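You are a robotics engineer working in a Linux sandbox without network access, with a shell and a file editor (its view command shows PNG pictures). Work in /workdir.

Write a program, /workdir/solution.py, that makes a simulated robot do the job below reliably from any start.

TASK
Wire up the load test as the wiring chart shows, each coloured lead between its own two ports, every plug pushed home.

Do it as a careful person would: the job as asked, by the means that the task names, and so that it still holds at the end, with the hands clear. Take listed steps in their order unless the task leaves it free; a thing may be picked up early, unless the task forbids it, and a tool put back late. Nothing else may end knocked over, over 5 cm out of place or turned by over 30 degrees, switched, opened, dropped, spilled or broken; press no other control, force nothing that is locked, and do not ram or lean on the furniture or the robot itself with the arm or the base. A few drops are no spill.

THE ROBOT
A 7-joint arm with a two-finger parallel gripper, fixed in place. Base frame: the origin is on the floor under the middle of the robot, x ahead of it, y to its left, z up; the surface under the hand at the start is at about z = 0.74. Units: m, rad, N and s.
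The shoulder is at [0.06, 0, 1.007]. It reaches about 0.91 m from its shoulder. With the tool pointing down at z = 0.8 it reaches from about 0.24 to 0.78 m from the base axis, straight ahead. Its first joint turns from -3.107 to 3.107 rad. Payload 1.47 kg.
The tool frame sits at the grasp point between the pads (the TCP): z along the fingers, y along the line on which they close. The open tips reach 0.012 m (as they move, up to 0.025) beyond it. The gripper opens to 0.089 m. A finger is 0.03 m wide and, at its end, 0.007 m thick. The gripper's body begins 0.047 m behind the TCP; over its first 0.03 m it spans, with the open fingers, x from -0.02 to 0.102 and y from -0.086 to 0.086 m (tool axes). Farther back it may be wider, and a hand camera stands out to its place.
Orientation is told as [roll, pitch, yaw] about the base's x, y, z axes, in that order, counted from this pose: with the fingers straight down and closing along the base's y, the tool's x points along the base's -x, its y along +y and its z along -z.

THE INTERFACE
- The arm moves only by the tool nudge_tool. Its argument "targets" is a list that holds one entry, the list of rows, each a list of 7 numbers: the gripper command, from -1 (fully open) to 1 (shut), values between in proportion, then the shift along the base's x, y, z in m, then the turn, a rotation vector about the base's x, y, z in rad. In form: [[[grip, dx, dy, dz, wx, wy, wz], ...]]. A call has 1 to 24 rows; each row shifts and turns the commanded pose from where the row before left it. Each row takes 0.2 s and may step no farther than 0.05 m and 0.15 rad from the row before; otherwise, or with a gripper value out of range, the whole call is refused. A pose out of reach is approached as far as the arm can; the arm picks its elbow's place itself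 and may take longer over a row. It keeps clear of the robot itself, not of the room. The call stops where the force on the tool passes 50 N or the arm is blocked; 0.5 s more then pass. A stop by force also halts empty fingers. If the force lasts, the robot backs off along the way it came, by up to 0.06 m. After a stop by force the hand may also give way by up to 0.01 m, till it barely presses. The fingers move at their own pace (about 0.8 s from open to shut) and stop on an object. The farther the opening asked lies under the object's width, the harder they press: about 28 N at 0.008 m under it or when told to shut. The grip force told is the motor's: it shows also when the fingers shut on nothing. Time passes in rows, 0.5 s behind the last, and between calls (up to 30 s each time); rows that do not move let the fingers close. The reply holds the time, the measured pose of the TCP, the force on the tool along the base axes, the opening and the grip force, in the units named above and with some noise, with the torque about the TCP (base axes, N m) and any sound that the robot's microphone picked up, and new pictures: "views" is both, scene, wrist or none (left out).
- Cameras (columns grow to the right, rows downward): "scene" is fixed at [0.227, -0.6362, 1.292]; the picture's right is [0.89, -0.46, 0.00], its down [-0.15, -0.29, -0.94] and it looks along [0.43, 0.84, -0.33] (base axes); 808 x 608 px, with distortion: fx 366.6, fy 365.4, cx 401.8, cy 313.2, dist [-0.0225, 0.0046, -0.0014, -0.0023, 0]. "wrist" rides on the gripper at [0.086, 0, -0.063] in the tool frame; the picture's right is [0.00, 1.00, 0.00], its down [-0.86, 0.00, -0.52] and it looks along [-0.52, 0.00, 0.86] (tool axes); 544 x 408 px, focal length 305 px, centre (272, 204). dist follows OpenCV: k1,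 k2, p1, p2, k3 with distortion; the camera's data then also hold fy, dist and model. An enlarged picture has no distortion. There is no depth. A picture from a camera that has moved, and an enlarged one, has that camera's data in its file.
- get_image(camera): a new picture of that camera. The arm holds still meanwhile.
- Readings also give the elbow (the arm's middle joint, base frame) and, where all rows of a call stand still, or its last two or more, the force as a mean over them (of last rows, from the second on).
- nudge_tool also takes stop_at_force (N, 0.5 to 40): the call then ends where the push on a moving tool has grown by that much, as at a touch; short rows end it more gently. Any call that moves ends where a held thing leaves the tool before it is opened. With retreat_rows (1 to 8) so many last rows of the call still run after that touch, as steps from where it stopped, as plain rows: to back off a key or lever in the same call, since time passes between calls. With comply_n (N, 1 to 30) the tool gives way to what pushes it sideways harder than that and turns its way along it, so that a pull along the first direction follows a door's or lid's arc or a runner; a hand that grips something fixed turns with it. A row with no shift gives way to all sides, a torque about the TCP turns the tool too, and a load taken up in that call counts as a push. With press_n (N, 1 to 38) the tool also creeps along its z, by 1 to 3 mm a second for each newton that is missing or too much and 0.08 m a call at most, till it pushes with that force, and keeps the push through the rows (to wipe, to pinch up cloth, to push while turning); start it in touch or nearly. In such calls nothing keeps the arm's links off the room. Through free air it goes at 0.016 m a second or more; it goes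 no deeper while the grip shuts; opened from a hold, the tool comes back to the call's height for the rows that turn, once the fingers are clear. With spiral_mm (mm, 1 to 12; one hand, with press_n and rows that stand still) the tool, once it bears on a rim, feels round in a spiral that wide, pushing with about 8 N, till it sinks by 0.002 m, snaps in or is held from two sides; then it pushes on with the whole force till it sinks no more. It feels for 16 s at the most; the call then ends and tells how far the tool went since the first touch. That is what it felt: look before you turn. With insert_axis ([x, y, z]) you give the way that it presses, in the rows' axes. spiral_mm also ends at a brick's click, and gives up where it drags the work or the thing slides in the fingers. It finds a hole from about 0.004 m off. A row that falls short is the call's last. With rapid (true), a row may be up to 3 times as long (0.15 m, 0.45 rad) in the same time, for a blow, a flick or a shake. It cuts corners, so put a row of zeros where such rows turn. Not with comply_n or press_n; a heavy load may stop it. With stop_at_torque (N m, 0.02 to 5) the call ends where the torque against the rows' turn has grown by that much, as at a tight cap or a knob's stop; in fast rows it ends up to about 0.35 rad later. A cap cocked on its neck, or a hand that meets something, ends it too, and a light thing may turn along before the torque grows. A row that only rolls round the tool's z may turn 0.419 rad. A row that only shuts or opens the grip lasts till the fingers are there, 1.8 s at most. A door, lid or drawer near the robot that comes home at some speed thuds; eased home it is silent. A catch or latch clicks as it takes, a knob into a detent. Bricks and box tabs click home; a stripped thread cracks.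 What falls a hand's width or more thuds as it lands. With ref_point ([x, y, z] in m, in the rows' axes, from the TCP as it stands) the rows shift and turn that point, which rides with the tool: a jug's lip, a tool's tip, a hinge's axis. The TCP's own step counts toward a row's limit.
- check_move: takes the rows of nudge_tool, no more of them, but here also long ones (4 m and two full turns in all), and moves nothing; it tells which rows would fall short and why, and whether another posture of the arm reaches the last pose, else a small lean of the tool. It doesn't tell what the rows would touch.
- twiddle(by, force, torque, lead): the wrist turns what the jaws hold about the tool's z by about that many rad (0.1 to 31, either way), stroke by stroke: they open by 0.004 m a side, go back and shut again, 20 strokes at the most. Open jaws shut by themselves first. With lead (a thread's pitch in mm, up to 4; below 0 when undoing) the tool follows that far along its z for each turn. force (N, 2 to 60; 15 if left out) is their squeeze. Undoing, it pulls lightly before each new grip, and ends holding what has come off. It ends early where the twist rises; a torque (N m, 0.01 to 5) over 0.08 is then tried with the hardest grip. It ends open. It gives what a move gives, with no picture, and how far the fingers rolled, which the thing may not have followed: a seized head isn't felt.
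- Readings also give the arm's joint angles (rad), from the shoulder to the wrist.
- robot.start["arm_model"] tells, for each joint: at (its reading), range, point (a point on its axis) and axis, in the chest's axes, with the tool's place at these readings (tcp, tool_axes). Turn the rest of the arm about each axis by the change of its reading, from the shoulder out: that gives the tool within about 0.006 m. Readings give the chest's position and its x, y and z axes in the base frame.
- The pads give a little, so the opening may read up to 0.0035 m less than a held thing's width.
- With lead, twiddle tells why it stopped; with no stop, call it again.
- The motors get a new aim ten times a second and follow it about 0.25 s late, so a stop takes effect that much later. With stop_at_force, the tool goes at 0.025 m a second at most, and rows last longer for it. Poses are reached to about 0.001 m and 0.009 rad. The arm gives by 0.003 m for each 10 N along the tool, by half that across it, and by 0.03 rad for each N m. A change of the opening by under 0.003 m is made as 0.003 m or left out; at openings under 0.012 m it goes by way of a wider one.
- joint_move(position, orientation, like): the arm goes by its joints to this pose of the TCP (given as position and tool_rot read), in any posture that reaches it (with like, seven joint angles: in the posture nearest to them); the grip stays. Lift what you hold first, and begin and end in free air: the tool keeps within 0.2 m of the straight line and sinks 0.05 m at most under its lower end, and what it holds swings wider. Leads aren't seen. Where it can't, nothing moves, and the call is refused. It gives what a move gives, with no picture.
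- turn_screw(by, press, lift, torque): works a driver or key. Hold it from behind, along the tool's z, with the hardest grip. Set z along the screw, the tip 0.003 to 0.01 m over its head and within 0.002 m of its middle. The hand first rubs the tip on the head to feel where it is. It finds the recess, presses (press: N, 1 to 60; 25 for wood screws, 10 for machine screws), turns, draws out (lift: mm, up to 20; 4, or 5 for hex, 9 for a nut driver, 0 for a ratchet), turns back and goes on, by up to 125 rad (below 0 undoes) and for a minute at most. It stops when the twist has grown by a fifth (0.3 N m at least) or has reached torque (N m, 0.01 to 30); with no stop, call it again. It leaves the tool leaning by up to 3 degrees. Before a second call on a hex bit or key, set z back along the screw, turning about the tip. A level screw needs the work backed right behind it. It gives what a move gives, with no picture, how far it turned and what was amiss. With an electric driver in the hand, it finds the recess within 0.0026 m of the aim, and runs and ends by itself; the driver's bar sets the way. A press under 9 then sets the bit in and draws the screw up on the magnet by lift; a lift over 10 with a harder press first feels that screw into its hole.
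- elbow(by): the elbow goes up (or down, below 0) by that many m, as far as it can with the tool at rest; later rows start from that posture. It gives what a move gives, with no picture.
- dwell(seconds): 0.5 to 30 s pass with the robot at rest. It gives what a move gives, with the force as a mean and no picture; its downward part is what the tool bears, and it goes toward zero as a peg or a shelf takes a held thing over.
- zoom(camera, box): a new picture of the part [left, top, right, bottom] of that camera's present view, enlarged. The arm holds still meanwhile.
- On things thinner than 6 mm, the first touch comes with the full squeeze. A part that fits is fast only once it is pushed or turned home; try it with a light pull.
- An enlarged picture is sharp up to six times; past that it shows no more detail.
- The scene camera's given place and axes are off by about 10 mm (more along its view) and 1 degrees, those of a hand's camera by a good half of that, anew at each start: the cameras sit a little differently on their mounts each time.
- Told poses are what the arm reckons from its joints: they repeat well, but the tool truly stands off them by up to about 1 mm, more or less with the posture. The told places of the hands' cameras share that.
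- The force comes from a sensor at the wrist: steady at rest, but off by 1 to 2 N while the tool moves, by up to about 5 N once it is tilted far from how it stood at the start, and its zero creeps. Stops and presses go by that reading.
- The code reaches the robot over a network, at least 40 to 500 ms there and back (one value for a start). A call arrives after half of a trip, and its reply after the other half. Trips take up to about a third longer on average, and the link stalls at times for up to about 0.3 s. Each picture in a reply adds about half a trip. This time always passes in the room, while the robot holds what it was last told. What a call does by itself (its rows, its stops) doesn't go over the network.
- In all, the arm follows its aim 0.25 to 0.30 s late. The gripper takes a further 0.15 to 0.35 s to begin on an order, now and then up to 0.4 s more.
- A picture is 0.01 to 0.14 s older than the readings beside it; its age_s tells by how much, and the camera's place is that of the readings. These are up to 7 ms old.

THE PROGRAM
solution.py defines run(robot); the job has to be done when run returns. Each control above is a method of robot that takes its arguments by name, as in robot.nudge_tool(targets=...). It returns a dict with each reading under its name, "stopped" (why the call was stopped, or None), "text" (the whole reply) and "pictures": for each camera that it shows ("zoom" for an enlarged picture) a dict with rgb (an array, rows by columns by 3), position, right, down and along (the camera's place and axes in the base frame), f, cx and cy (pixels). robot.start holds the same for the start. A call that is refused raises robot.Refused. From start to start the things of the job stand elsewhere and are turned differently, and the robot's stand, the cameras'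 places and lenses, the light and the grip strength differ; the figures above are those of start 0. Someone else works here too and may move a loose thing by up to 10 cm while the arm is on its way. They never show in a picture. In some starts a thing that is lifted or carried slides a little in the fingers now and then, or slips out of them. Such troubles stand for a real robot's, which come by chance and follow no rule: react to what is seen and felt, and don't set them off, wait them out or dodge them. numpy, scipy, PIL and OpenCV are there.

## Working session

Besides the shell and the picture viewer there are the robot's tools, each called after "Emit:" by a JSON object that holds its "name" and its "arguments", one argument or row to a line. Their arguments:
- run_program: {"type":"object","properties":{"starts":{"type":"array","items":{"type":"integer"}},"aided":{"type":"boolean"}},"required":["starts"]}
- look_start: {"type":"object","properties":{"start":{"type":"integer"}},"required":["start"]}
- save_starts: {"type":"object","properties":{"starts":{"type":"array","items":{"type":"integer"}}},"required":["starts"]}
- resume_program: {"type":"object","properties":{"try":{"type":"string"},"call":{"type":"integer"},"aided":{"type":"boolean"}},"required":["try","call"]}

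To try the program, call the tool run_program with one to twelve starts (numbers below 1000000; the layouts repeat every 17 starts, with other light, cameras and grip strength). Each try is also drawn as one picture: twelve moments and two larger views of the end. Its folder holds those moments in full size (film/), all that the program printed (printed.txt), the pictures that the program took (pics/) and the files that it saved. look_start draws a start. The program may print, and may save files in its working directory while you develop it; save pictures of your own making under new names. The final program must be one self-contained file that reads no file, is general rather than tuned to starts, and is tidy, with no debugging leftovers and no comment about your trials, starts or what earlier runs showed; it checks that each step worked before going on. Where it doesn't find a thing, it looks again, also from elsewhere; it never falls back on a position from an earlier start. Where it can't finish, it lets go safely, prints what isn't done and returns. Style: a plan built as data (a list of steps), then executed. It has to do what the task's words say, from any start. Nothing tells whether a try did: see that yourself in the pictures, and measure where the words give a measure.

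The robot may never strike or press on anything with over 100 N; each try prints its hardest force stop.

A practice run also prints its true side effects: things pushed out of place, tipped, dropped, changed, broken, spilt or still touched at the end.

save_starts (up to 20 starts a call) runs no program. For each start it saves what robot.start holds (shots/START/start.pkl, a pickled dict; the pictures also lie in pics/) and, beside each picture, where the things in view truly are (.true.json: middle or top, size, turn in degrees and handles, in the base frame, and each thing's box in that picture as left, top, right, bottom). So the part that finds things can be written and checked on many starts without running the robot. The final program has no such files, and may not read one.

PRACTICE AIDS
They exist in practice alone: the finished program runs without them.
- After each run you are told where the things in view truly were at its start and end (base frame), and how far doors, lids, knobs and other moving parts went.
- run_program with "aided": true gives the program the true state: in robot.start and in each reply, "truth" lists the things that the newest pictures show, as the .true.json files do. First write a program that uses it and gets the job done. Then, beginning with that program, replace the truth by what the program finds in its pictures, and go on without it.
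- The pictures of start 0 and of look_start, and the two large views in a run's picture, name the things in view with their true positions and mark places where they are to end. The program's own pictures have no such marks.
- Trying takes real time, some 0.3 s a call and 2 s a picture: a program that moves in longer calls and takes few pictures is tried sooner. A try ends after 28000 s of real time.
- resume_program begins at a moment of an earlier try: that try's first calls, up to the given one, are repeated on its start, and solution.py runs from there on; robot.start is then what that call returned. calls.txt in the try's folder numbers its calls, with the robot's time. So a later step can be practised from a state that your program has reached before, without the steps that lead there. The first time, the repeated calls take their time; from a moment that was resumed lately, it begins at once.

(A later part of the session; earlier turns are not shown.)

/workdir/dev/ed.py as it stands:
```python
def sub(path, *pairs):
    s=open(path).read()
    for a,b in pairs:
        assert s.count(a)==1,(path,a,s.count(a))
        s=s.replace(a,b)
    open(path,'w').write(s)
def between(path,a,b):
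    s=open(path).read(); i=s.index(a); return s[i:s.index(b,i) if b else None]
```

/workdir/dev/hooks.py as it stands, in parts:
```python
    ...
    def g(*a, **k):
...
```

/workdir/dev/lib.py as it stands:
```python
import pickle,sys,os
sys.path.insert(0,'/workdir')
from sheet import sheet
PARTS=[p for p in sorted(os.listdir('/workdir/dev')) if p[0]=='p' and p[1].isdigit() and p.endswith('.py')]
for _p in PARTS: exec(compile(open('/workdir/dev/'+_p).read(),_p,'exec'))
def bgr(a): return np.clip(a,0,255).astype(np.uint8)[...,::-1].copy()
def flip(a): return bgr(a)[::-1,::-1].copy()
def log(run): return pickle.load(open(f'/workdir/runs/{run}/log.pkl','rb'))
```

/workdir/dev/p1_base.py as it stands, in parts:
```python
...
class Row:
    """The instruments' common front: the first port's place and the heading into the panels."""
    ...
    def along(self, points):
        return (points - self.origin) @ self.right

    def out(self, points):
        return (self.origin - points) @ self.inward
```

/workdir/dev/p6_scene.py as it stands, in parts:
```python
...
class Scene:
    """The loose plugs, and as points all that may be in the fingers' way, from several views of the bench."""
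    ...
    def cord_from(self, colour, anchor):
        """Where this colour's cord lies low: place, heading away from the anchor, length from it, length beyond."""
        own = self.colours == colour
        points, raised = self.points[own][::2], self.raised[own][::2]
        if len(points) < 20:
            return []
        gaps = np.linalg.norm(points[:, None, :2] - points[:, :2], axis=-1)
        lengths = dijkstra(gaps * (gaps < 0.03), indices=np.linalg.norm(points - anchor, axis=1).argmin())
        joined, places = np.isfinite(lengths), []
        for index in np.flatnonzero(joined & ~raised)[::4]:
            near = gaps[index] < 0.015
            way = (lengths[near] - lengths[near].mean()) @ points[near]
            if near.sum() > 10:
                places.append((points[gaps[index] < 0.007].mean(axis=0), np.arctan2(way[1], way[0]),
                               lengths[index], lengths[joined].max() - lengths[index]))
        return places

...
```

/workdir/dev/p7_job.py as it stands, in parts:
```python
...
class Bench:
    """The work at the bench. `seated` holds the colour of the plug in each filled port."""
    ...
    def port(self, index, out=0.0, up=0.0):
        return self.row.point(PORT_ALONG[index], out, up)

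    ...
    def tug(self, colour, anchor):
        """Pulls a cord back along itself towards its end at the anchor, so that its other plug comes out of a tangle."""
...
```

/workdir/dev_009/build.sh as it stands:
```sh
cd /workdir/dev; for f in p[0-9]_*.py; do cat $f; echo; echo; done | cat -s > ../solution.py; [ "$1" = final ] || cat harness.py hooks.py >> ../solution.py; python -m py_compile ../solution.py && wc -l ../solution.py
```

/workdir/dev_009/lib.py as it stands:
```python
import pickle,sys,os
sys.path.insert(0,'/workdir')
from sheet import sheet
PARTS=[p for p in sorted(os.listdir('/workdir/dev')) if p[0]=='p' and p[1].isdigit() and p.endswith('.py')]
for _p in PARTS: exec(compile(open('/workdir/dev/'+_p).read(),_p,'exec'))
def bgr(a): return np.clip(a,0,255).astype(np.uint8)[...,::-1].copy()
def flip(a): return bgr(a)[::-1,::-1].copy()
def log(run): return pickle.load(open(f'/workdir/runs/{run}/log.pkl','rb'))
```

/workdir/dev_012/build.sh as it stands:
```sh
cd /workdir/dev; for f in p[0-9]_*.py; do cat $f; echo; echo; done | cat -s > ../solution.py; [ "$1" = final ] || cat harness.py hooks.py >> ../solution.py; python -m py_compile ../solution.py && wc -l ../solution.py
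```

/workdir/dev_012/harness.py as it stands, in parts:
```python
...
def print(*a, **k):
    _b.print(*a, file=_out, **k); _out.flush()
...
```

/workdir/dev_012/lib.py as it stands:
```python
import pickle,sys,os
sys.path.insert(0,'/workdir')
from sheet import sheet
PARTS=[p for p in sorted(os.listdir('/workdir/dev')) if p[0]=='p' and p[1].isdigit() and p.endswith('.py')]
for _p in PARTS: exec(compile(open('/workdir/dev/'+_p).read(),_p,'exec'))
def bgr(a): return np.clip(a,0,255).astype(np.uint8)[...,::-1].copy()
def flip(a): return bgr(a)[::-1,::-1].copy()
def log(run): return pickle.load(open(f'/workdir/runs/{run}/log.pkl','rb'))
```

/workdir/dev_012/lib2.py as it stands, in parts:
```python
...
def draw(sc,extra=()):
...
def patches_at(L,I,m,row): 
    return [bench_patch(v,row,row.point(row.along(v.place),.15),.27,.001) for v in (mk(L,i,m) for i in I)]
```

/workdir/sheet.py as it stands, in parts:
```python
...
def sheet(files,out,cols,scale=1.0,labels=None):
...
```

```bash
cd /workdir && cat dev/p7*.py; cat dev/t25.py; cat dev/mkx.py; cat dev/harness.py
```

```text
HOVER = 0.055
CARRY = 0.035
CORD_OPENING = 0.014
SNAG = 7.0
FULL_PUSH = 40.0
INSTRUMENT_TOP = 0.89
HAND_CORNERS = np.array([[x, side * y, z] for side in (-1, 1) for x, y, z in (
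    (-0.022, 0.088, -0.045), (0.104, 0.088, -0.045), (-0.03, 0.088, -0.10), (0.12, 0.04, -0.064),
    (-0.016, 0.04, -0.02), (0.016, 0.04, -0.02), (-0.015, 0.02, 0.025), (0.015, 0.02, 0.025))])


def on_bench(spot, axes, opening, level):
    """The pose in which the fingertips just touch the bench on both sides of a spot."""
    lowest = 0.015 * abs(axes[2, 0]) + (opening / 2 + 0.005) * abs(axes[2, 1])
    rise = level - BODY_RADIUS + lowest - spot[2]
    ahead = unit(axes[:, 0] * [1, 1, 0])
    aside = axes[:, 2] - (axes[:, 2] @ ahead) * ahead
    return Pose(spot + rise * aside / aside[2] - axes @ FINGERTIP, axes)


@dataclass
class Spot:
    """A place at which a lead could be gripped, and the pull that would follow."""
    place: np.ndarray
    yaw: float
    opening: float
    from_plug: float
    pull: np.ndarray = None


class Bench:
    """The work at the bench. `seated` holds the colour of the plug in each filled port."""

    def __init__(self, hand, row):
        self.hand, self.row = hand, row
        self.level = row.origin[2] - LYING_BELOW_PORTS
        self.seated = {}
        self.handled = []
        self.scene = None

    def port(self, index, out=0.0, up=0.0):
        return self.row.point(PORT_ALONG[index], out, up)

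    def possible(self, pose):
        """Whether the arm reaches a pose with the hand clear of the instruments."""
        corners = pose.point(HAND_CORNERS)
        return pose.slack > 0.012 and np.all((self.row.out(corners) > 0.004) | (corners[:, 2] > INSTRUMENT_TOP))

    def from_near_end(self, stops):
        """Stops that are listed from left to right, in the order that begins near the hand."""
        return stops[::1 if self.row.along(self.hand.pose.place) < PORT_ALONG[-1] / 2 else -1]

    def look_down_from(self, eye):
        hand = self.hand
        twist = hand.side * max(hand.side * wrap(self.row.yaw - azimuth(eye)), -0.9 * WRIST_SWING)
        axes = tool_axes(azimuth(eye) + twist, np.radians(-6))
        hand.aim_jaws(FULL_OPENING)
        hand.travel(within_reach(Pose(eye - axes @ CAMERA_PLACE, axes)), floor=0.93)

    def survey(self, variant):
        """Maps the bench from six places; each variant uses other places."""
        row = self.row
        stations = np.array([(-0.04, 0.20), (0.10, 0.27), (0.26, 0.19), (0.42, 0.27), (0.58, 0.19), (0.72, 0.26)])
        stations += [(0.0, 0.0), (0.07, -0.07), (-0.07, -0.07), (0.08, 0.05), (-0.08, 0.05)][variant % 5]
        patches = []
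        for along, out in self.from_near_end(stations):
            self.look_down_from(row.point(along, out, 0.28))
            view = self.hand.look()
            patches.append(bench_patch(view, row, row.point(row.along(view.place), 0.15), 0.27, 0.001))
        self.scene = Scene(patches, row, self.seated)

    def lean_for(self, hold, port):
        """The least lean of the hand with which the arm can push a plug in, or None."""
        for lean in np.radians([0, 8, -8, 16, -16, 24, -24]):
            if hold.pose(self.port(port, -0.035), self.row.yaw, lean).slack > 0.015:
                return lean
        return None

    def showing(self, hold, port, lean):
        """The pose that holds a plug in front of its port with the pin dipped towards the bench."""
        return within_reach(hold.pose(self.port(port, 0.10, CARRY), self.row.yaw, lean, hold.tilt + np.radians(12)))

    def route(self, plug, port):
        """The poses from the most upright grasp of a plug to its port; empty if the arm cannot take it there."""
        for tilt, lean in sorted(itertools.product([8, 12, 16, 20, 24], [0, 5, -5, 10, -10]),
                                 key=lambda angles: angles[0] + 2 * abs(angles[1])):
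            axes = tool_axes(plug.yaw, max(np.radians(tilt) + np.arcsin(plug.axis[2]), 0.0), np.radians(lean))
            spot = plug.front - GRIP_BEHIND_FRONT * plug.axis
            grasp = on_bench(spot, axes, PICK_OPENING, max(self.level, spot[2] - 0.004))
            hold = hold_of(plug, grasp)
            twists = grasp.twist, hold.pose(self.port(port), self.row.yaw).twist
            one_side = min(max(twists), -min(twists)) < 2 * WRIST_SWING and np.ptp(twists) < 2.4
            if one_side and self.possible(grasp) and (lean := self.lean_for(hold, port)) is not None:
                pushed = hold.pose(self.port(port, -0.03), self.row.yaw, lean)
                return [grasp, grasp.shifted(UP * HOVER), self.showing(hold, port, lean), pushed]
        return []

    def measure(self, plug, port):
        """Views the plug from two places, the second of them over its grasp."""
        hand = self.hand
        route = self.route(plug, port)
        hover = route[0].shifted(UP * HOVER)
        asides = [within_reach(hover.shifted(UP * 0.02 + heading(plug.yaw + np.pi / 2) * way)) for way in (0.06, -0.06)]
        aside = max(asides, key=lambda pose: min(self.row.out(pose.place), 0.08) + min(pose.slack, 0.05))
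        hand.aim_jaws(PICK_OPENING)
        if not hand.travel(aside, then=[hover, *route], floor=0.85):
            raise Trouble("the arm cannot take the plug from where it lies")
        patches = [bench_patch(hand.look(), self.row, plug.middle, 0.07, 0.0005)]
        hand.move(hover)
        patches.append(bench_patch(hand.look(), self.row, plug.middle, 0.07, 0.0005))
        flat = fit_plug(plug, patches[1:], self.level)
        free = fit_plug(flat, patches, self.level)
        found = free if free.middle[2] > self.level + 0.0028 and free.misfit < 0.15 else flat
        if found.misfit > MISFIT_LIMIT or np.linalg.norm(found.middle - plug.middle) > 0.015:
            raise Trouble("the plug is not where it was seen")
        return found

    def lower(self, pose, force=4.0):
        """Lowers the fingers to a pose on the bench, and returns how far above it they came to rest."""
        hand = self.hand
        if not hand.move(pose.shifted(UP * 0.025), pose.shifted(UP * 0.006), step=0.005, stop_at_force=force + 3):
            hand.move(pose.shifted(-UP * 0.003), step=0.0015, stop_at_force=force)
        touch = hand.pose.place[2] - pose.place[2]
        hand.move(hand.pose.shifted(UP * 0.0005))
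        return touch

    def straddle(self, plug, grasp):
        """Lowers the fingers beside a plug and returns how far above the grasp they touched.

        Where things lie next to the plug, the fingers land ahead of it and sweep them aside as they slide back.
        """
        hand, clutter = self.hand, self.scene.around(plug)
        spot, way = plug.front - GRIP_BEHIND_FRONT * plug.axis, heading(plug.yaw)
        landings = [ahead for ahead in (0.0, 0.012, 0.024, 0.036) if self.possible(grasp.shifted(ahead * way))]
        landings.sort(key=lambda ahead: clutter.under_fingers(spot + ahead * way, plug.yaw, PICK_OPENING) + 400 * ahead)
        for ahead, allowed in [(ahead, 0.003) for ahead in landings] + [(0.0, 0.005)]:
            if (touch := self.lower(grasp.shifted(ahead * way))) < allowed:
                if ahead:
                    end = grasp.at_height(hand.pose.place[2])
                    hand.move(hand.pose.shifted(UP * 0.0007), end.shifted(UP * 0.0007), end, step=0.002, stop_at_force=SNAG)
                return touch
            hand.move(hand.pose.shifted(UP * 0.02))
        raise Trouble("something is under the fingers")

    def pick(self, plug, port):
        hand = self.hand
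        plug = self.measure(plug, port)
        route = self.route(plug, port)
        if not route:
            raise Trouble("the arm cannot take the plug from where it lies")
        touch = self.straddle(plug, route[0])
        hand.set_jaws(0.0)
        hand.rest()
        self.check_grip()
        return hold_of(plug, hand.pose.shifted(-UP * (min(touch, 0.001) + 0.0008)))

    def holds_plug(self):
        return 0.0105 < self.hand.opening < 0.0142

    def check_grip(self):
        if not self.holds_plug():
            raise Trouble("the plug is not in the jaws")

    def carry(self, *poses, within=0.006):
        if self.hand.move(*poses, step=0.005, stop_at_force=SNAG):
            raise Trouble("the lead did not follow")
        if not self.hand.pose.near(poses[-1], within):
            raise Trouble("the hand did not arrive")
        self.check_grip()

    def let_go(self):
        """Opens the jaws a little and rises, away from the panels."""
        hand = self.hand
        hand.set_jaws(min(hand.opening + 0.008, PICK_OPENING))
        away = max(0.06 - self.row.out(hand.pose.place), 0.0) * -self.row.inward
        hand.move(hand.pose.shifted(UP * 0.03 + away / 3), step=0.005, stop_at_force=SNAG)
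        hand.move(hand.pose.shifted(away).at_height(max(hand.pose.place[2], 0.87)), step=0.02)

    def inspect(self, hold, port, lean):
        """Sees how the plug sits in the jaws."""
        hand = self.hand
        self.carry(self.showing(hold, port, lean))
        view = hand.zoom(hand.pose.point(hold.tip * [0.8, 0, 1]), 3)
        edges = held_edges(view, hand.pose, hold)
        return refined(hold, (view.place - hand.pose.place) @ hand.pose.axes, edges) if edges else hold

    def sight_port(self, hold, port, lean):
        """Brings the pin before the port and returns the port's place as the camera sees it from there."""
        hand, row = self.hand, self.row
        self.carry(*(hold.pose(self.port(port, out, up), row.yaw, lean) for out, up in ((0.04, 0.02), (0.016, 0.0))))
        view = hand.zoom(self.port(port), 3)
        pixel, match = find_ring(view, row, self.port(port), 0.003, 0.0045)
        return view.on_plane(pixel, row.origin, row.inward) if match > 0.45 else self.port(port)

    def push(self, hold, entering):
        """Pushes the plug in step by step, giving way sideways, and unloads it; tells if it snapped and how deep."""
        hand, row = self.hand, self.row
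        hand.rest(2)
        zero, aim, snapped = hand.force, hand.pose.place, False
        for _ in range(30):
            force = hand.force - zero
            push, depth = -force @ row.inward, -row.out(hand.pose.point(hold.tip))
            if snapped or depth > 0.03 or push > (FULL_PUSH if depth > 0.007 else entering):
                break
            shift = row.inward * (0.0035 if depth > 0.007 else 0.0025) + (force + push * row.inward) * 0.0002
            stopped = hand.nudge(shift, 0 * shift, 0 * shift)
            aim, snapped = hand.pose.place if stopped else aim + shift, "snap" in hand.heard
            if stopped:
                break
        hand.nudge(*[(hand.pose.place - aim) * 0.45] * 2)
        return snapped or "snap" in hand.heard, depth

    def at_port(self, port, gap, tilt):
        """The hold and the pose for gripping a plug that stands out of its port by `gap`."""
        axis = Hold(np.zeros(3), tilt).axis
        hold = Hold(FINGERTIP + axis * (PIN_LENGTH + GRIP_BEHIND_FRONT) + 0.011 * np.cross(axis, [0, 1, 0]), tilt)
        lean = self.lean_for(hold, port) or 0.0
        return hold, hold.pose(self.port(port, gap - PIN_LENGTH), self.row.yaw, lean)

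    def push_again(self, port, hold, pose):
        """Grips a plug that is part way in afresh, so that it lies as the socket holds it, and pushes."""
        hand = self.hand
        hand.set_jaws(0.018)
        hand.move(pose, step=0.003, stop_at_force=SNAG)
        if not hand.pose.near(pose, 0.004):
            raise Trouble("something is in the fingers' way")
        hand.set_jaws(0.0)
        if hand.opening < 0.003:
            del self.seated[port]
        self.check_grip()
        return self.push(hold, FULL_PUSH)[0]

    def insert(self, colour, hold, port):
        """Takes the held plug into its port."""
        hand, row = self.hand, self.row
        lean = self.lean_for(hold, port) or 0.0
        self.carry(hand.pose.at_height(hold.pose(self.port(port, 0.0, CARRY), row.yaw).place[2]))
        for attempt, rise in enumerate((0.0, 0.0, 0.002, -0.002)):
            hold = self.inspect(hold, port, lean)
            if not 0.0 < hold.tilt < 0.6 or (lean := self.lean_for(hold, port)) is None:
                raise Trouble("the plug has turned in the jaws")
            target = self.sight_port(hold, port, lean) + UP * rise
            for out in (0.006, 0.003):
                self.carry(hold.pose(target - out * row.inward, row.yaw, lean), within=0.003)
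            snapped, depth = self.push(hold, 14 + 3 * attempt)
            if snapped or depth > 0.007 or not self.holds_plug():
                self.seated[port] = colour
                if not snapped and self.holds_plug():
                    self.push_again(port, *self.at_port(port, 0.007, max(hold.tilt, np.radians(8))))
                return
            ray = unit(hold.tip - CAMERA_PLACE)
            hold = Hold(hold.tip + ray * (0.0015 - depth) / (hand.pose.axes @ ray @ row.inward), hold.tilt)
            self.carry(hand.pose.shifted(-0.02 * row.inward))
        raise Trouble("the pin did not find the socket")

    def plug_in(self, plug, port):
        try:
            hold = self.pick(plug, port)
            try:
                self.insert(plug.colour, hold, port)
            except Trouble:
                if self.holds_plug():
                    self.put_down(plug, hold)
                raise
        finally:
            self.let_go()

    def gap_at(self, port):
        """How far a port's plug stands out from home; None if it is not seen there from any of three places."""
        for aside in (0.0, 0.03, -0.03):
            self.look_down_from(self.port(port, 0.085, 0.25) + aside * self.row.right)
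            gap = standing_out(self.hand.zoom(self.port(port, 0.04), 2.5), self.row, port, self.seated[port])
            if gap is not None:
                return gap
        return None

    def press_home(self, port, gap):
        """Pushes home a plug that stands out of its port."""
        hold, pose = self.at_port(port, gap, np.radians(8))
        self.hand.aim_jaws(0.018)
        above = pose.shifted(UP * 0.04 - 0.015 * self.row.inward)
        if not self.hand.travel(above, then=[pose.shifted(0.025 * self.row.inward)], floor=0.93):
            raise Trouble("the arm does not reach the plug")
        try:
            self.push_again(port, hold, pose)
        finally:
            self.let_go()

    def free_place(self, plug, clutter, port, least, most):
        """Where, between these distances from its place, the plug could best lie to be taken next."""
        options = []
        twist = wrap(plug.yaw - self.row.yaw)
        yaws = {plug.yaw - np.clip(twist - np.clip(twist, -limit, limit), -1.7, 1.7) for limit in (0.0, 0.6)}
        for radius, bearing, yaw in itertools.product(np.linspace(least, most, 7), np.arange(16) * np.pi / 8, yaws):
            middle = plug.middle * [1, 1, 0] + radius * heading(bearing) + UP * self.level
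            lying = Plug(plug.colour, middle + heading(yaw) * BODY_LENGTH / 2, heading(yaw))
            out, off = self.row.out(middle), abs(self.row.along(middle) - PORT_ALONG[port])
            crossed = sum(clutter.under_fingers(spot, yaw, 0.0) > 8 for spot in np.linspace(plug.middle, middle, 6)[2:])
            cost = (clutter.over_plug(lying, 0.002) + 0.3 * clutter.over_plug(lying, 0.01) + 3 * crossed + 100 * radius
                    + 30 * off + 5 * abs(wrap(yaw - self.row.yaw)) + 1000 * max(0.075 - out, out - 0.19, 0.0))
            options.append((cost, lying))
        options.sort(key=lambda option: option[0])
        return next((lying for _, lying in options if self.route(lying, port)), options[0][1])

    def put_down(self, plug, hold):
        """Lays the held plug on a free place nearby."""
        hand = self.hand
        axis = unit(hand.pose.axes @ hold.axis * [1, 1, 0])
        held = Plug(plug.colour, hand.pose.point(hold.tip) - axis * PIN_LENGTH, axis)
        port = int(np.abs(PORT_ALONG - self.row.along(held.middle)).argmin())
        route = self.route(self.free_place(held, self.scene.around(plug), port, 0.0, 0.08), port)
        pose = route[0] if route else on_bench(held.middle, hand.pose.axes, 0.0, self.level)
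        hand.move(pose.at_height(hand.pose.place[2]), step=0.005, stop_at_force=SNAG)
        self.lower(hand.pose.at_height(pose.place[2]))

    def handle(self, spots, clutter):
        """The freest grasp at one of the spots, and that spot; places that were handled before count less."""
        angles = (3, 0), (12, 0), (25, 0), (3, 15), (3, -15), (20, 20), (20, -20)
        options = []
        for spot in spots:
            close, wide = (clutter.under_fingers(spot.place, spot.yaw, spot.opening + margin) for margin in (0.0, 0.008))
            for tilt, lean in angles if spot.opening > CORD_OPENING else angles[:3]:
                axes = tool_axes(spot.yaw, np.radians(tilt), np.radians(lean))
                pose = on_bench(spot.place, axes, spot.opening, self.level)
                if close < 80 and self.possible(pose):
                    repeats = sum(np.linalg.norm(pose.place - other) < 0.012 for other in self.handled)
                    cost = close + 0.2 * wide + 100 * spot.from_plug + 0.3 * (tilt + abs(lean)) + 20 * repeats
                    options.append((cost, pose, spot))
        if not options:
            raise Trouble("the lead lies where the hand cannot take it")
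        return min(options, key=lambda option: option[0])[1:]

    def draw(self, grasp, opening, goal):
        """Grips a lead and draws it along just over the bench."""
        hand, goal = self.hand, within_reach(goal)
        self.handled.append(grasp.place)
        hand.aim_jaws(opening)
        if not any(hand.travel(grasp.shifted(UP * HOVER), stops, floor=0.85) for stops in ([grasp, goal], [grasp])):
            raise Trouble("the arm does not reach the lead")
        try:
            if self.lower(grasp, 6.0) > 0.006:
                raise Trouble("something is under the fingers")
            hand.set_jaws(0.0)
            if hand.opening < 0.0015:
                raise Trouble("the lead is not in the jaws")
            hand.move(hand.pose.shifted(UP * 0.012), goal.shifted(UP * 0.012), step=0.005, stop_at_force=SNAG)
            self.lower(hand.pose.at_height(goal.place[2] + 0.002))
        finally:
            self.let_go()

    def shift(self, plug, port):
        """Draws a plug that cannot be taken where it lies to a free place."""
        places = [(plug.front - back * plug.axis, plug.yaw, PICK_OPENING) for back in (0.02, 0.01, 0.03, 0.0, 0.04)]
        places += [(place, yaw, CORD_OPENING) for place, yaw in self.scene.cord_behind(plug)[1:]]
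        clutter = self.scene.around(plug)
        grasp, spot = self.handle([Spot(*place, np.linalg.norm(place[0] - plug.middle)) for place in places], clutter)
        lying = self.free_place(plug, clutter, port, 0.03, 0.10)
        spin = turn(UP * wrap(lying.yaw - plug.yaw))
        self.draw(grasp, spot.opening, Pose(lying.middle + spin @ (grasp.place - plug.middle), spin @ grasp.axes))

    def tug(self, colour, anchor):
        """Pulls a cord back along itself towards its end at the anchor, so that its other plug comes out of a tangle."""
        row, spots = self.row, []
        for place, yaw, length, beyond in self.scene.cord_from(colour, anchor):
            goals = [place - pull * heading(yaw) for pull in (0.11, 0.08, 0.05)]
            goals = [goal + row.inward * (row.out(goal) - np.clip(row.out(goal), 0.10, 0.27)) for goal in goals]
            goals = [goal for goal in goals if np.linalg.norm(goal - anchor) < length]
            if goals and beyond > 0.05:
                facing = row.yaw + wrap(2 * (yaw - row.yaw)) / 2
                spots.append(Spot(place, facing, CORD_OPENING, beyond, goals[0] - place))
        grasp, spot = self.handle(spots, self.scene.besides(colour))
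        self.draw(grasp, spot.opening, grasp.shifted(spot.pull))
exec(open('/workdir/dev/lib2.py').read())
ims=[]
class H: pass
for a in sys.argv[1:]:
    run,k,col,twin=a.split(':'); L=log(run); E=pickle.load(open(f'/workdir/runs/{run}/events.pkl','rb')); e=E[0][2]; row=Row(e['origin'],e['yaw'])
    s=[x for x in E if x[0]=='scene' and x[1]<=int(k)][-1]
    I=[i for i,(n,k,r) in enumerate(L) if n=='get_image' and i<s[1]][-6:]
    b=Bench(H(),row); b.scene=sc=Scene(patches_at(L,I,e['mount'],row),row,s[2]['seated']); im=draw(sc)
    px=lambda p:(int((row.along(p)+.15)*1000),int(row.out(p)*1000))
    def d(g,o,goal): b.handled.append(g.place); cv2.arrowedLine(im,px(g.place),px(goal.place),(255,0,255),1,tipLength=.1)
    b.draw=d; t=time.time()
    for _ in range(3): b.tug(col,b.port(int(twin)))
    print(a,time.time()-t,[(p.colour,round(p.misfit,2)) for p in sc.plugs]); ims.append(im)
sheet(ims,'v/a.png',2,.9)
# usage: mkx.py run call [extra seated ports]  -> solution.py that continues from that moment
import sys,pickle,os
run,call=sys.argv[1],int(sys.argv[2])
E=pickle.load(open(f'/workdir/runs/{run}/events.pkl','rb')); e=E[0][2]
seated=[x for x in E if x[0]=='scene' and x[1]<=call+1][-1][2]['seated']
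open('/workdir/dev/x2.py','w').write(f'''
def run(robot):
    hand = Hand(robot)
    hand.mount = np.array({e['mount'].tolist()})
    bench = Bench(hand, Row(np.array({e['origin'].tolist()}), {e['yaw']}))
    plan = make_plan(('red', 'yellow', 'red', 'black', 'green', 'yellow', 'black', 'green', 'orange', 'blue', 'orange', 'blue'))
    bench.seated = {seated}
    {sys.argv[3] if len(sys.argv)>3 else 'execute(bench, plan)'}
    print(plan)
''')
os.system('cd /workdir/dev; (for f in p[0-9]_*.py x2.py harness.py hooks.py; do cat $f; echo; echo; done) > ../solution.py; cat x2.py')


import pickle as _pickle, builtins as _b, traceback as _tb, time as _time
LOG = []
_out = open('out.txt', 'w')
def print(*a, **k):
    _b.print(*a, file=_out, **k); _out.flush()
class Recorder:
    def __init__(s, robot):
        s._r = robot; s.start = robot.start; s.Refused = robot.Refused; s.n = 0
        LOG.append(('start', {}, robot.start))
    def __getattr__(s, name):
        def call(**k):
            r = getattr(s._r, name)(**k); s.n += 1
            LOG.append((name, k, r))
            if 'position' in r and name != 'get_image':
                o = {a: b for a, b in k.items() if a != 'targets'}
                d = np.round(np.sum(k['targets'][0], 0)[1:4] * 1000, 1) if 'targets' in k else ''
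                print(f'   [{len(LOG)-1}] t={r["clock"]} {name[:5]} {d} {o or ""} -> {r["position"]} {r["tool_rot"]} F{r["contact_force"]} o{r["opening"]} g{r["finger_force"]} q7={r["joint angles"][6]} ez={r["elbow"][2]} {r["stopped"] or ""}', *[l for l in r['text'].split('\n') if l.split(':')[0] not in ('clock','position','tool_rot','contact_force','torque','opening','finger_force','joint angles','elbow','chest position','chest axes') and not l.startswith('joints allow') and l != r['stopped']])
            else:
                print(f'   [{len(LOG)-1}] {name}', k.get('box', ''), r['text'][:200] if name == 'check_move' else '')
            return r
        return call
_run = run
def run(robot):
    t = _time.time()
    try:
        _run(Recorder(robot))
    except Exception:
        print(_tb.format_exc()); _b.print('CRASH', _tb.format_exc()[-300:])
    finally:
        print('real', _time.time() - t)
        _pickle.dump(LOG, open('log.pkl', 'wb'))
```

```bash
cd /workdir && cat dev/lib2.py dev/rep.py dev/t11.py dev/pics.py; ls runs | tail -30; bash dev/build.sh
```

```text
exec(open('dev/lib.py').read())
import time
cal=pickle.load(open('dev/cal006.pkl','rb'))
def mk(L,i,m):
    v=View(L[i][2]['pictures']['wrist'],m)
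    r=[r for n,k,r in L[:i] if 'tool_rot' in r][-1]
    p=Pose(np.array(r['position']),Rotation.from_euler("xyz", r["tool_rot"]).as_matrix() @ tool_axes(0.0))
    for side in (-1,1): v.hide(p.point((FINGER_OUTLINE + [0, r['opening'] / 2, -0.012*(r['opening']/.089)**3]) * [1, side, 1]))
    return v
PAL=np.array([[0,0,255],[0,128,255],[0,255,255],[0,200,0],[255,80,0],[0,0,0]])
def show(p):
    im=200*(1-p.cover[...,None])+p.cover[...,None]*PAL[p.colour]; im[~p.valid]=(200,150,200); return im.astype(np.uint8)
def dev(*a): pass
def draw(sc,extra=()):
    row=sc.row; im=np.full((340,1000,3),200,np.uint8)
    px=lambda p:(int((row.along(p)+.15)*1000),int(row.out(p)*1000))
    for k in np.argsort(sc.points[:,2]):
        p=sc.points[k]; c=PAL[COLOURS.index(sc.colours[k])].tolist()
        if sc.raised[k]: cv2.circle(im,px(p),1,c,-1)
        else: cv2.circle(im,px(p),1,[int(.45*x+.55*200) for x in c],-1)
    for p in sc.plugs:
        n=sc.around(p).over_plug(p)
        cv2.putText(im,str(n),(px(p.tip)[0]-8,px(p.tip)[1]-4),0,.45,(255,0,255) if n>3 else (255,255,255),1)
        for q,y in sc.cord_behind(p): cv2.circle(im,px(q),1,(255,255,255),-1)
    return im
def patches_at(L,I,m,row): 
    return [bench_patch(v,row,row.point(row.along(v.place),.15),.27,.001) for v in (mk(L,i,m) for i in I)]
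import sys,re
only='-f' in sys.argv
for run in [a for a in sys.argv[1:] if a[0]!='-']:
    txt=open(f'/workdir/runs/{run}/out.txt').read()
    print('==',run,'steps',txt.count('STEP '),'shifts',txt.count(') shift '),*re.findall(r'SEATED .*|Stopped.*|Not done.*|NOTHING SEEN|^\w*Error.*|^\S*Trouble.*|stops so far: \d+, the hardest at \d+ N$',txt,re.M)[-2:],*re.findall(r'real \d+',txt))
    for blk in txt.split('STEP ')[1:]:
        L=blk.split('\n'); g=re.match(r"\('(\w+)', (\d+)\) (\w+) (\S+)",L[0]); o=f'{g.group(1)[:3]}{g.group(2)}'.ljust(6)
        c=re.search(r'\[(\d+)\]',blk); o+=f'#{c.group(1)} ' if c else ''; odd=g.group(3)!='plug_in'
        P=[]
        for l in L:
            if l.startswith('>> measure'):
                g=re.search(r'\[(\S+), (\S+), (\S+)\] yaw (\S+) misfit (\S+) moved (\S+)',l); o+=f'({float(g.group(1)):.0f},{float(g.group(2)):.0f},{float(g.group(3)):.0f}) y{g.group(4)} m{g.group(5)}'
            if l.startswith('>> grasped'):
                g=re.search(r'dz (\S+) .* tilt (\S+) open (\S+)',l); o+=f' dz{g.group(1)} t{float(g.group(2)):.0f} o{float(g.group(3))*1e3:.1f}'
            if l.startswith('>> inspect'): o+=' I'+l[11:].replace(', ',','); odd|='U' in o[-60:] and o.count(' I')>1
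            if l.startswith('>> port'):
                g=re.search(r'r (\S+) u (\S+) match (\S+)',l); o+=' P%s,%s,%s'%g.groups()
            if l.startswith('>> push '): P.append([float(x) for x in re.search(r'd (\S+) r (\S+) u (\S+)  F (\S+) r (\S+) u (\S+)',l).groups()])
            if l.startswith('>> pushed'):
                fr=[p[3] for p in P if 5<p[0]<11]
                o+=f' {"S" if "True" in l else "U"} fr{max(fr,default=0):.0f} F{max(p[3] for p in P):.0f} d{P[-1][0]} r{P[-1][1]} u{P[-1][2]}'; P=[]; odd|='True' not in l
            if l.startswith(('>> landed','>> brushed')): o+=l[2:]; odd=True
            if l.startswith('>> gap') and ' G' not in o: o+=' G'+l.split()[-1]
            if l.startswith('>> touch') and odd: o+=' dz'+l[9:]
            if l.startswith('>> shift'): o+=' '+re.sub(r'\.\d\b','',l[3:]).replace(', ',',') if l.startswith('>> shift ') else l[11:]
        tr=[l.split(') ',1)[-1][:60] for l in L if l.startswith('TROUBLE')]
        if tr or odd or not only: print(o,*tr)
exec(open('/workdir/dev/lib2.py').read())
ims=[]
for a in sys.argv[1:]:
    run,k=a.split(':'); L=log(run); E=pickle.load(open(f'/workdir/runs/{run}/events.pkl','rb')); e=E[0][2]; row=Row(e['origin'],e['yaw'])
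    s=[x for x in E if x[0]=='scene' and x[1]<=int(k)][-1]
    I=[i for i,(n,k,r) in enumerate(L) if n=='get_image' and i<s[1]][-6:]
    sc=Scene(patches_at(L,I,e['mount'],row),row,s[2]['seated'])
    ims.append(draw(sc))
    for p in sc.plugs:
        c=sc.around(p); ah,be=local_to(c.points,p.front-GRIP_BEHIND_FRONT*p.axis,p.yaw)
        n=(np.abs(ah)<.045)&(np.abs(be)<.018)
        print(a,p.colour,c.over_plug(p),np.round(np.c_[ah,be,c.points[:,2]-sc.level][n]*1000).astype(int).tolist()[:12])
sheet(ims,'v/a.png',1,1)
exec(open('/workdir/dev/lib.py').read())
# usage: pics.py cols scale run:call+k,k ... (k-th pictures from that call on)
ims=[];labs=[]
for a in sys.argv[3:]:
    run,rest=a.split(':'); L=log(run)
    c,ks=rest.split('+')
    I=[i for i,(n,k,r) in enumerate(L) if r.get('pictures') and i>=int(c)]
    for k in ks.split(','):
        i=I[int(k)]; ims.append(flip(list(L[i][2]['pictures'].values())[0]['rgb'])); labs.append(f'{run[9:]}:{i}')
sheet(ims,'/workdir/v/a.png',int(sys.argv[1]),float(sys.argv[2]),labs)
006_start15
006_start9
007_start16
008_start0
008_start14
008_start16
008_start3
008_start5
008_start9
009_start0
009_start14
009_start16
009_start3
009_start5
009_start9
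010_start16
011_start16
012_start18
012_start19
012_start21
012_start23
012_start24
012_start25
012_start27
012_start28
012_start29
012_start30
012_start31
012_start32
013_start28
1400 ../solution.py
```

```bash
cd /workdir && cat > dev/t26.py <<'EOF'
exec(open('/workdir/dev/lib2.py').read())
ims=[]
class H: pass
for a in sys.argv[1:]:
    run,k,col,twin=a.split(':'); L=log(run); E=pickle.load(open(f'/workdir/runs/{run}/events.pkl','rb')); e=E[0][2]; row=Row(e['origin'],e['yaw'])
    s=[x for x in E if x[0]=='scene' and x[1]<=int(k)][-1]
    I=[i for i,(n,k,r) in enumerate(L) if n=='get_image' and i<s[1]][-6:]
    b=Bench(H(),row); b.scene=sc=Scene(patches_at(L,I,e['mount'],row),row,s[2]['seated']); im=draw(sc)
    px=lambda p:(int((row.along(p)+.15)*1000),int(row.out(p)*1000))
    def d(g,o,goal): b.handled.append(g.place); cv2.arrowedLine(im,px(g.place),px(goal.place),(255,0,255),1,tipLength=.1)
    b.draw=d; t=time.time()
    mates=[p.tip for p in sc.plugs if p.colour==col]
    anchor=b.port(int(twin)) if int(twin) in s[2]['seated'] else mates[0]
    C=sc.cord_from(col,anchor)
    print(a,s[2]['seated'],[(p.colour,round(p.misfit,2)) for p in sc.plugs],len(C), [(round(c[2],2),round(c[3],2)) for c in C[::6]])
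    try:
        for _ in range(3): b.tug(col,anchor)
    except Trouble as e: print(e)
    ims.append(im)
sheet(ims,'v/a.png',2,.9)
EOF
python dev/t26.py 013_start28:114:blue:9 012_start28:1096:blue:9 012_start32:548:black:3 012_start30:736:red:2 012_start29:590:red:2 012_start27:497:black:3
```

```text
013_start28:114:blue:9 {4: 'green', 2: 'red', 1: 'yellow', 0: 'red', 3: 'black', 7: 'green', 5: 'yellow', 8: 'orange', 11: 'blue', 10: 'orange', 6: 'black'} [('blue', np.float64(0.04))] 61 [(np.float64(0.14), np.float64(0.4)), (np.float64(0.17), np.float64(0.37)), (np.float64(0.19), np.float64(0.35)), (np.float64(0.35), np.float64(0.19)), (np.float64(0.33), np.float64(0.2)), (np.float64(0.31), np.float64(0.22)), (np.float64(0.26), np.float64(0.27)), (np.float64(0.28), np.float64(0.25)), (np.float64(0.03), np.float64(0.5)), (np.float64(0.05), np.float64(0.48)), (np.float64(0.01), np.float64(0.52))]
012_start28:1096:blue:9 {4: 'green', 2: 'red', 1: 'yellow', 0: 'red', 3: 'black', 7: 'green', 5: 'yellow', 8: 'orange', 11: 'blue', 10: 'orange'} [('blue', np.float64(0.04)), ('black', np.float64(0.07))] 59 [(np.float64(0.38), np.float64(0.15)), (np.float64(0.08), np.float64(0.45)), (np.float64(0.32), np.float64(0.21)), (np.float64(0.12), np.float64(0.41)), (np.float64(0.3), np.float64(0.23)), (np.float64(0.21), np.float64(0.32)), (np.float64(0.27), np.float64(0.26)), (np.float64(0.25), np.float64(0.28)), (np.float64(0.02), np.float64(0.51)), (np.float64(0.04), np.float64(0.49))]
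012_start32:548:black:3 {6: 'black', 9: 'blue', 10: 'orange', 5: 'yellow', 2: 'red', 11: 'blue', 8: 'orange', 7: 'green', 4: 'green', 0: 'red'} [('yellow', np.float64(0.06)), ('black', np.float64(0.14))] 45 [(np.float64(0.04), np.float64(0.12)), (np.float64(0.08), np.float64(0.08)), (np.float64(0.1), np.float64(0.06)), (np.float64(0.09), np.float64(0.06)), (np.float64(0.14), np.float64(0.02)), (np.float64(0.05), np.float64(0.11)), (np.float64(0.03), np.float64(0.13)), (np.float64(0.05), np.float64(0.11))]
012_start30:736:red:2 {9: 'blue', 4: 'green', 1: 'yellow', 2: 'red', 11: 'blue', 10: 'orange', 5: 'yellow', 7: 'green', 3: 'black', 6: 'black', 8: 'orange'} [('red', np.float64(0.04))] 0 []
the lead lies where the hand cannot take it
012_start29:590:red:2 {9: 'blue', 6: 'black', 1: 'yellow', 4: 'green', 10: 'orange', 2: 'red', 11: 'blue', 3: 'black', 8: 'orange', 7: 'green', 5: 'yellow'} [('red', np.float64(0.04))] 63 [(np.float64(0.2), np.float64(0.12)), (np.float64(0.2), np.float64(0.12)), (np.float64(0.21), np.float64(0.11)), (np.float64(0.22), np.float64(0.1)), (np.float64(0.23), np.float64(0.09)), (np.float64(0.25), np.float64(0.07)), (np.float64(0.2), np.float64(0.11)), (np.float64(0.25), np.float64(0.07)), (np.float64(0.27), np.float64(0.04)), (np.float64(0.29), np.float64(0.03)), (np.float64(0.27), np.float64(0.05))]
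012_start27:497:black:3 {1: 'yellow', 0: 'red', 10: 'orange', 9: 'blue', 2: 'red', 4: 'green', 3: 'black', 7: 'green', 5: 'yellow'} [('orange', np.float64(0.06)), ('blue', np.float64(0.02)), ('black', np.float64(0.05))] 35 [(np.float64(0.18), np.float64(0.25)), (np.float64(0.41), np.float64(0.02)), (np.float64(0.38), np.float64(0.05)), (np.float64(0.35), np.float64(0.08)), (np.float64(0.25), np.float64(0.18)), (np.float64(0.27), np.float64(0.17))]
```

View /workdir/v/a.png

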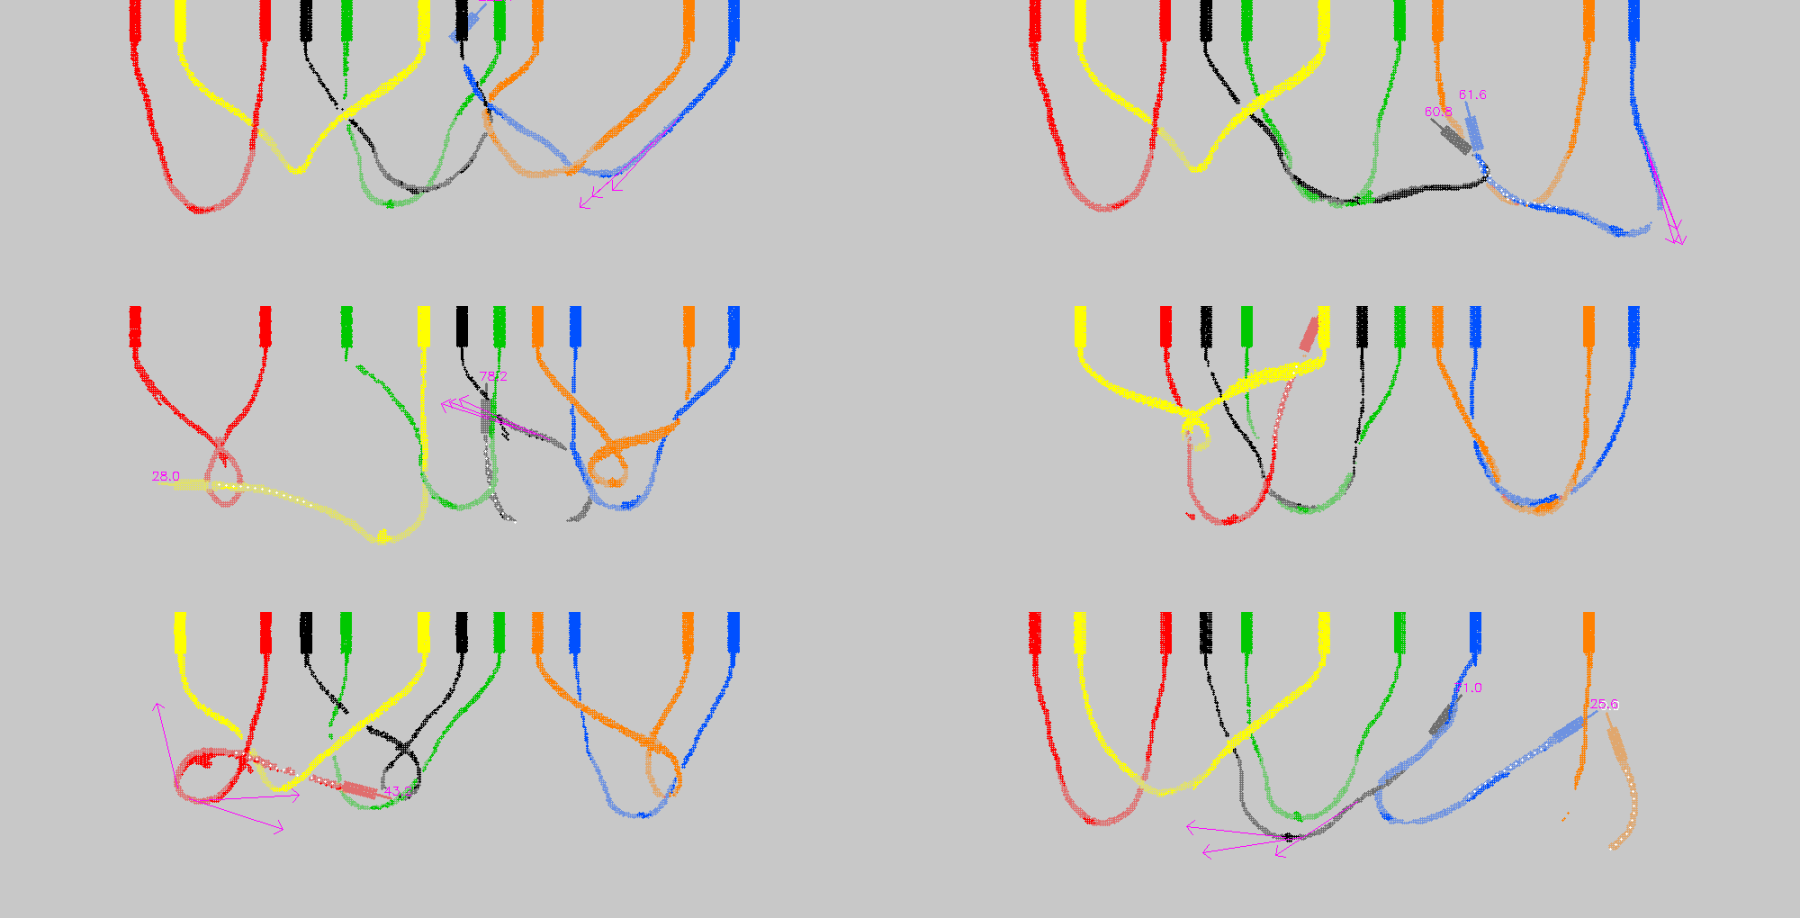

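```bash
cd /workdir && python - <<'EOF'
exec(open('dev/ed.py').read())
sub('dev/p6_scene.py',
("""        lengths = dijkstra(gaps * (gaps < 0.03), indices=np.linalg.norm(points - anchor, axis=1).argmin())
        joined, places = np.isfinite(lengths), []
""","""        hops = (gaps + (gaps > 0.02)) * (gaps < 0.07)  # A hop over a hidden stretch costs a whole metre more.
        costs = dijkstra(hops, indices=np.linalg.norm(points - anchor, axis=1).argmin())
        joined, places = np.isfinite(costs), []
        lengths = np.where(joined, costs, 0.0) % 1
"""),
("lengths[joined].max() - lengths[index]","lengths.max() - lengths[index]"))
EOF
bash dev/build.sh; python dev/t26.py 013_start28:114:blue:11 012_start28:1096:blue:11 012_start32:548:black:6 012_start30:736:red:2 012_start29:590:red:2 012_start27:497:black:3 | cut -c1-100
```

```text
1402 ../solution.py
013_start28:114:blue:11 {4: 'green', 2: 'red', 1: 'yellow', 0: 'red', 3: 'black', 7: 'green', 5: 'ye
012_start28:1096:blue:11 {4: 'green', 2: 'red', 1: 'yellow', 0: 'red', 3: 'black', 7: 'green', 5: 'y
012_start32:548:black:6 {6: 'black', 9: 'blue', 10: 'orange', 5: 'yellow', 2: 'red', 11: 'blue', 8: 
012_start30:736:red:2 {9: 'blue', 4: 'green', 1: 'yellow', 2: 'red', 11: 'blue', 10: 'orange', 5: 'y
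012_start29:590:red:2 {9: 'blue', 6: 'black', 1: 'yellow', 4: 'green', 10: 'orange', 2: 'red', 11: '
012_start27:497:black:3 {1: 'yellow', 0: 'red', 10: 'orange', 9: 'blue', 2: 'red', 4: 'green', 3: 'b
```

View /workdir/v/a.png

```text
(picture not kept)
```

```bash
cd /workdir && ls runs/013_start28 | head; sed -n '500,506p;606,622p' runs/013_start28/calls.txt | cut -c1-140; grep -n -E '^\s+\[(10[5-9]|11[0-6])\]' runs/013_start28/out.txt | cut -c1-110; python dev/rep.py 013_start28 | head -8 | cut -c1-200
```

```text
calls.txt
events.pkl
film
film.png
log.pkl
out.txt
pics
printed.txt
solution.py
500 865.2 s get_image
501 867.2 s nudge_tool
502 867.5 s get_image
503 869.1 s nudge_tool
504 870.1 s nudge_tool
505 871.5 s dwell
506 871.7 s get_image
606 1039.4 s dwell
607 1039.7 s get_image
608 1041.8 s nudge_tool
609 1043.0 s dwell
610 1043.3 s get_image
611 1045.4 s nudge_tool
612 1046.7 s dwell
613 1046.9 s get_image
614 1049.2 s nudge_tool
615 1050.4 s dwell
616 1050.7 s get_image
617 1057.9 s nudge_tool
618 1058.2 s check_move
619 1060.7 s nudge_tool
620 1061.7 s nudge_tool
621 1063.2 s nudge_tool
622 1065.2 s nudge_tool
133:   [105] t=1041.8 nudge [-56.5 170.1  -0.5]  -> [0.2774, 0.491, 0.9933] [-0.002, 0.105, 0.79] F[-0.5, 0.2,
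134:   [106] t=1043.0 dwell  {'seconds': 0.5} -> [0.2781, 0.4904, 0.9933] [-0.002, 0.105, 0.789] F[-0.6, 0.4, 
135:   [107] get_image  
136:   [108] t=1045.4 nudge [-169.7   55.7    0.3]  -> [0.1076, 0.546, 0.9941] [-0.003, 0.105, 0.789] F[-0.5, 
137:   [109] t=1046.7 dwell  {'seconds': 0.5} -> [0.1088, 0.5461, 0.9941] [-0.002, 0.105, 0.789] F[-0.4, 0.3, 
138:   [110] get_image  
139:   [111] t=1049.2 nudge [-50.1  98.4  -0.5]  -> [0.0594, 0.6445, 0.9947] [0.0, 0.103, 0.787] F[-0.4, -0.2,
140:   [112] t=1050.4 dwell  {'seconds': 0.5} -> [0.0596, 0.6446, 0.9945] [0.0, 0.103, 0.787] F[-0.3, 0.0, 0.0
141:   [113] get_image  
145:   [114] t=1057.9 nudge [ 319.9 -183.5 -168.2]  -> [0.3783, 0.4604, 0.8241] [0.374, -0.33, -0.075] F[-0.2,
146:   [115] check_move  every row is in reach
147:   [116] t=1060.7 nudge [  1.2   0.7 -46.8] {'stop_at_force': 9.0} -> [0.38, 0.4598, 0.7974] [0.365, -0.32
== 013_start28 steps 80 shifts 73 SEATED 11 gaps [0.5, 1.0, 0.5, 0.0, 0.5, 1.5, -0.5, 0.5, 1.0, 1.0, 0.5] real 2944
bla6  #19  shift [498,65] -6 -> [558,90] 0 (-1,0.021,17) dz0.8 dz-1.0
bla6  #50 (555,89,0) y-25 m0.19 landed 36.0 brushed -14.5 misfit 0.32 g 14.7 dz0.6 t8 o12.5 I2 [-9.4,-0.4,-0.0] 2.7 P-0.1,0.2,0.72 S fr25 F25 d14.9 r-0.4 u1.1 G0.5
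blu9  #114  shift [367,29] -42 -> [333,110] 0 (-48,0.021,222) dz26.1 something is under the fingers
blu9  #139  shift [366,27] -39 -> [336,97] -34 (-48,0.021,229) dz29.5 something is under the fingers
blu9  #164  shift [362,26] -38 -> [324,118] -34 (-48,0.021,237) dz32.3 something is under the fingers
blu9  #189  shift [364,25] -36 -> [325,117] -34 (-38,0.021,232) dz35.9 something is under the fingers
blu9  #214  shift [364,26] -39 -> [330,107] -34 (-48,0.021,228) dz28.7 something is under the fingers
```

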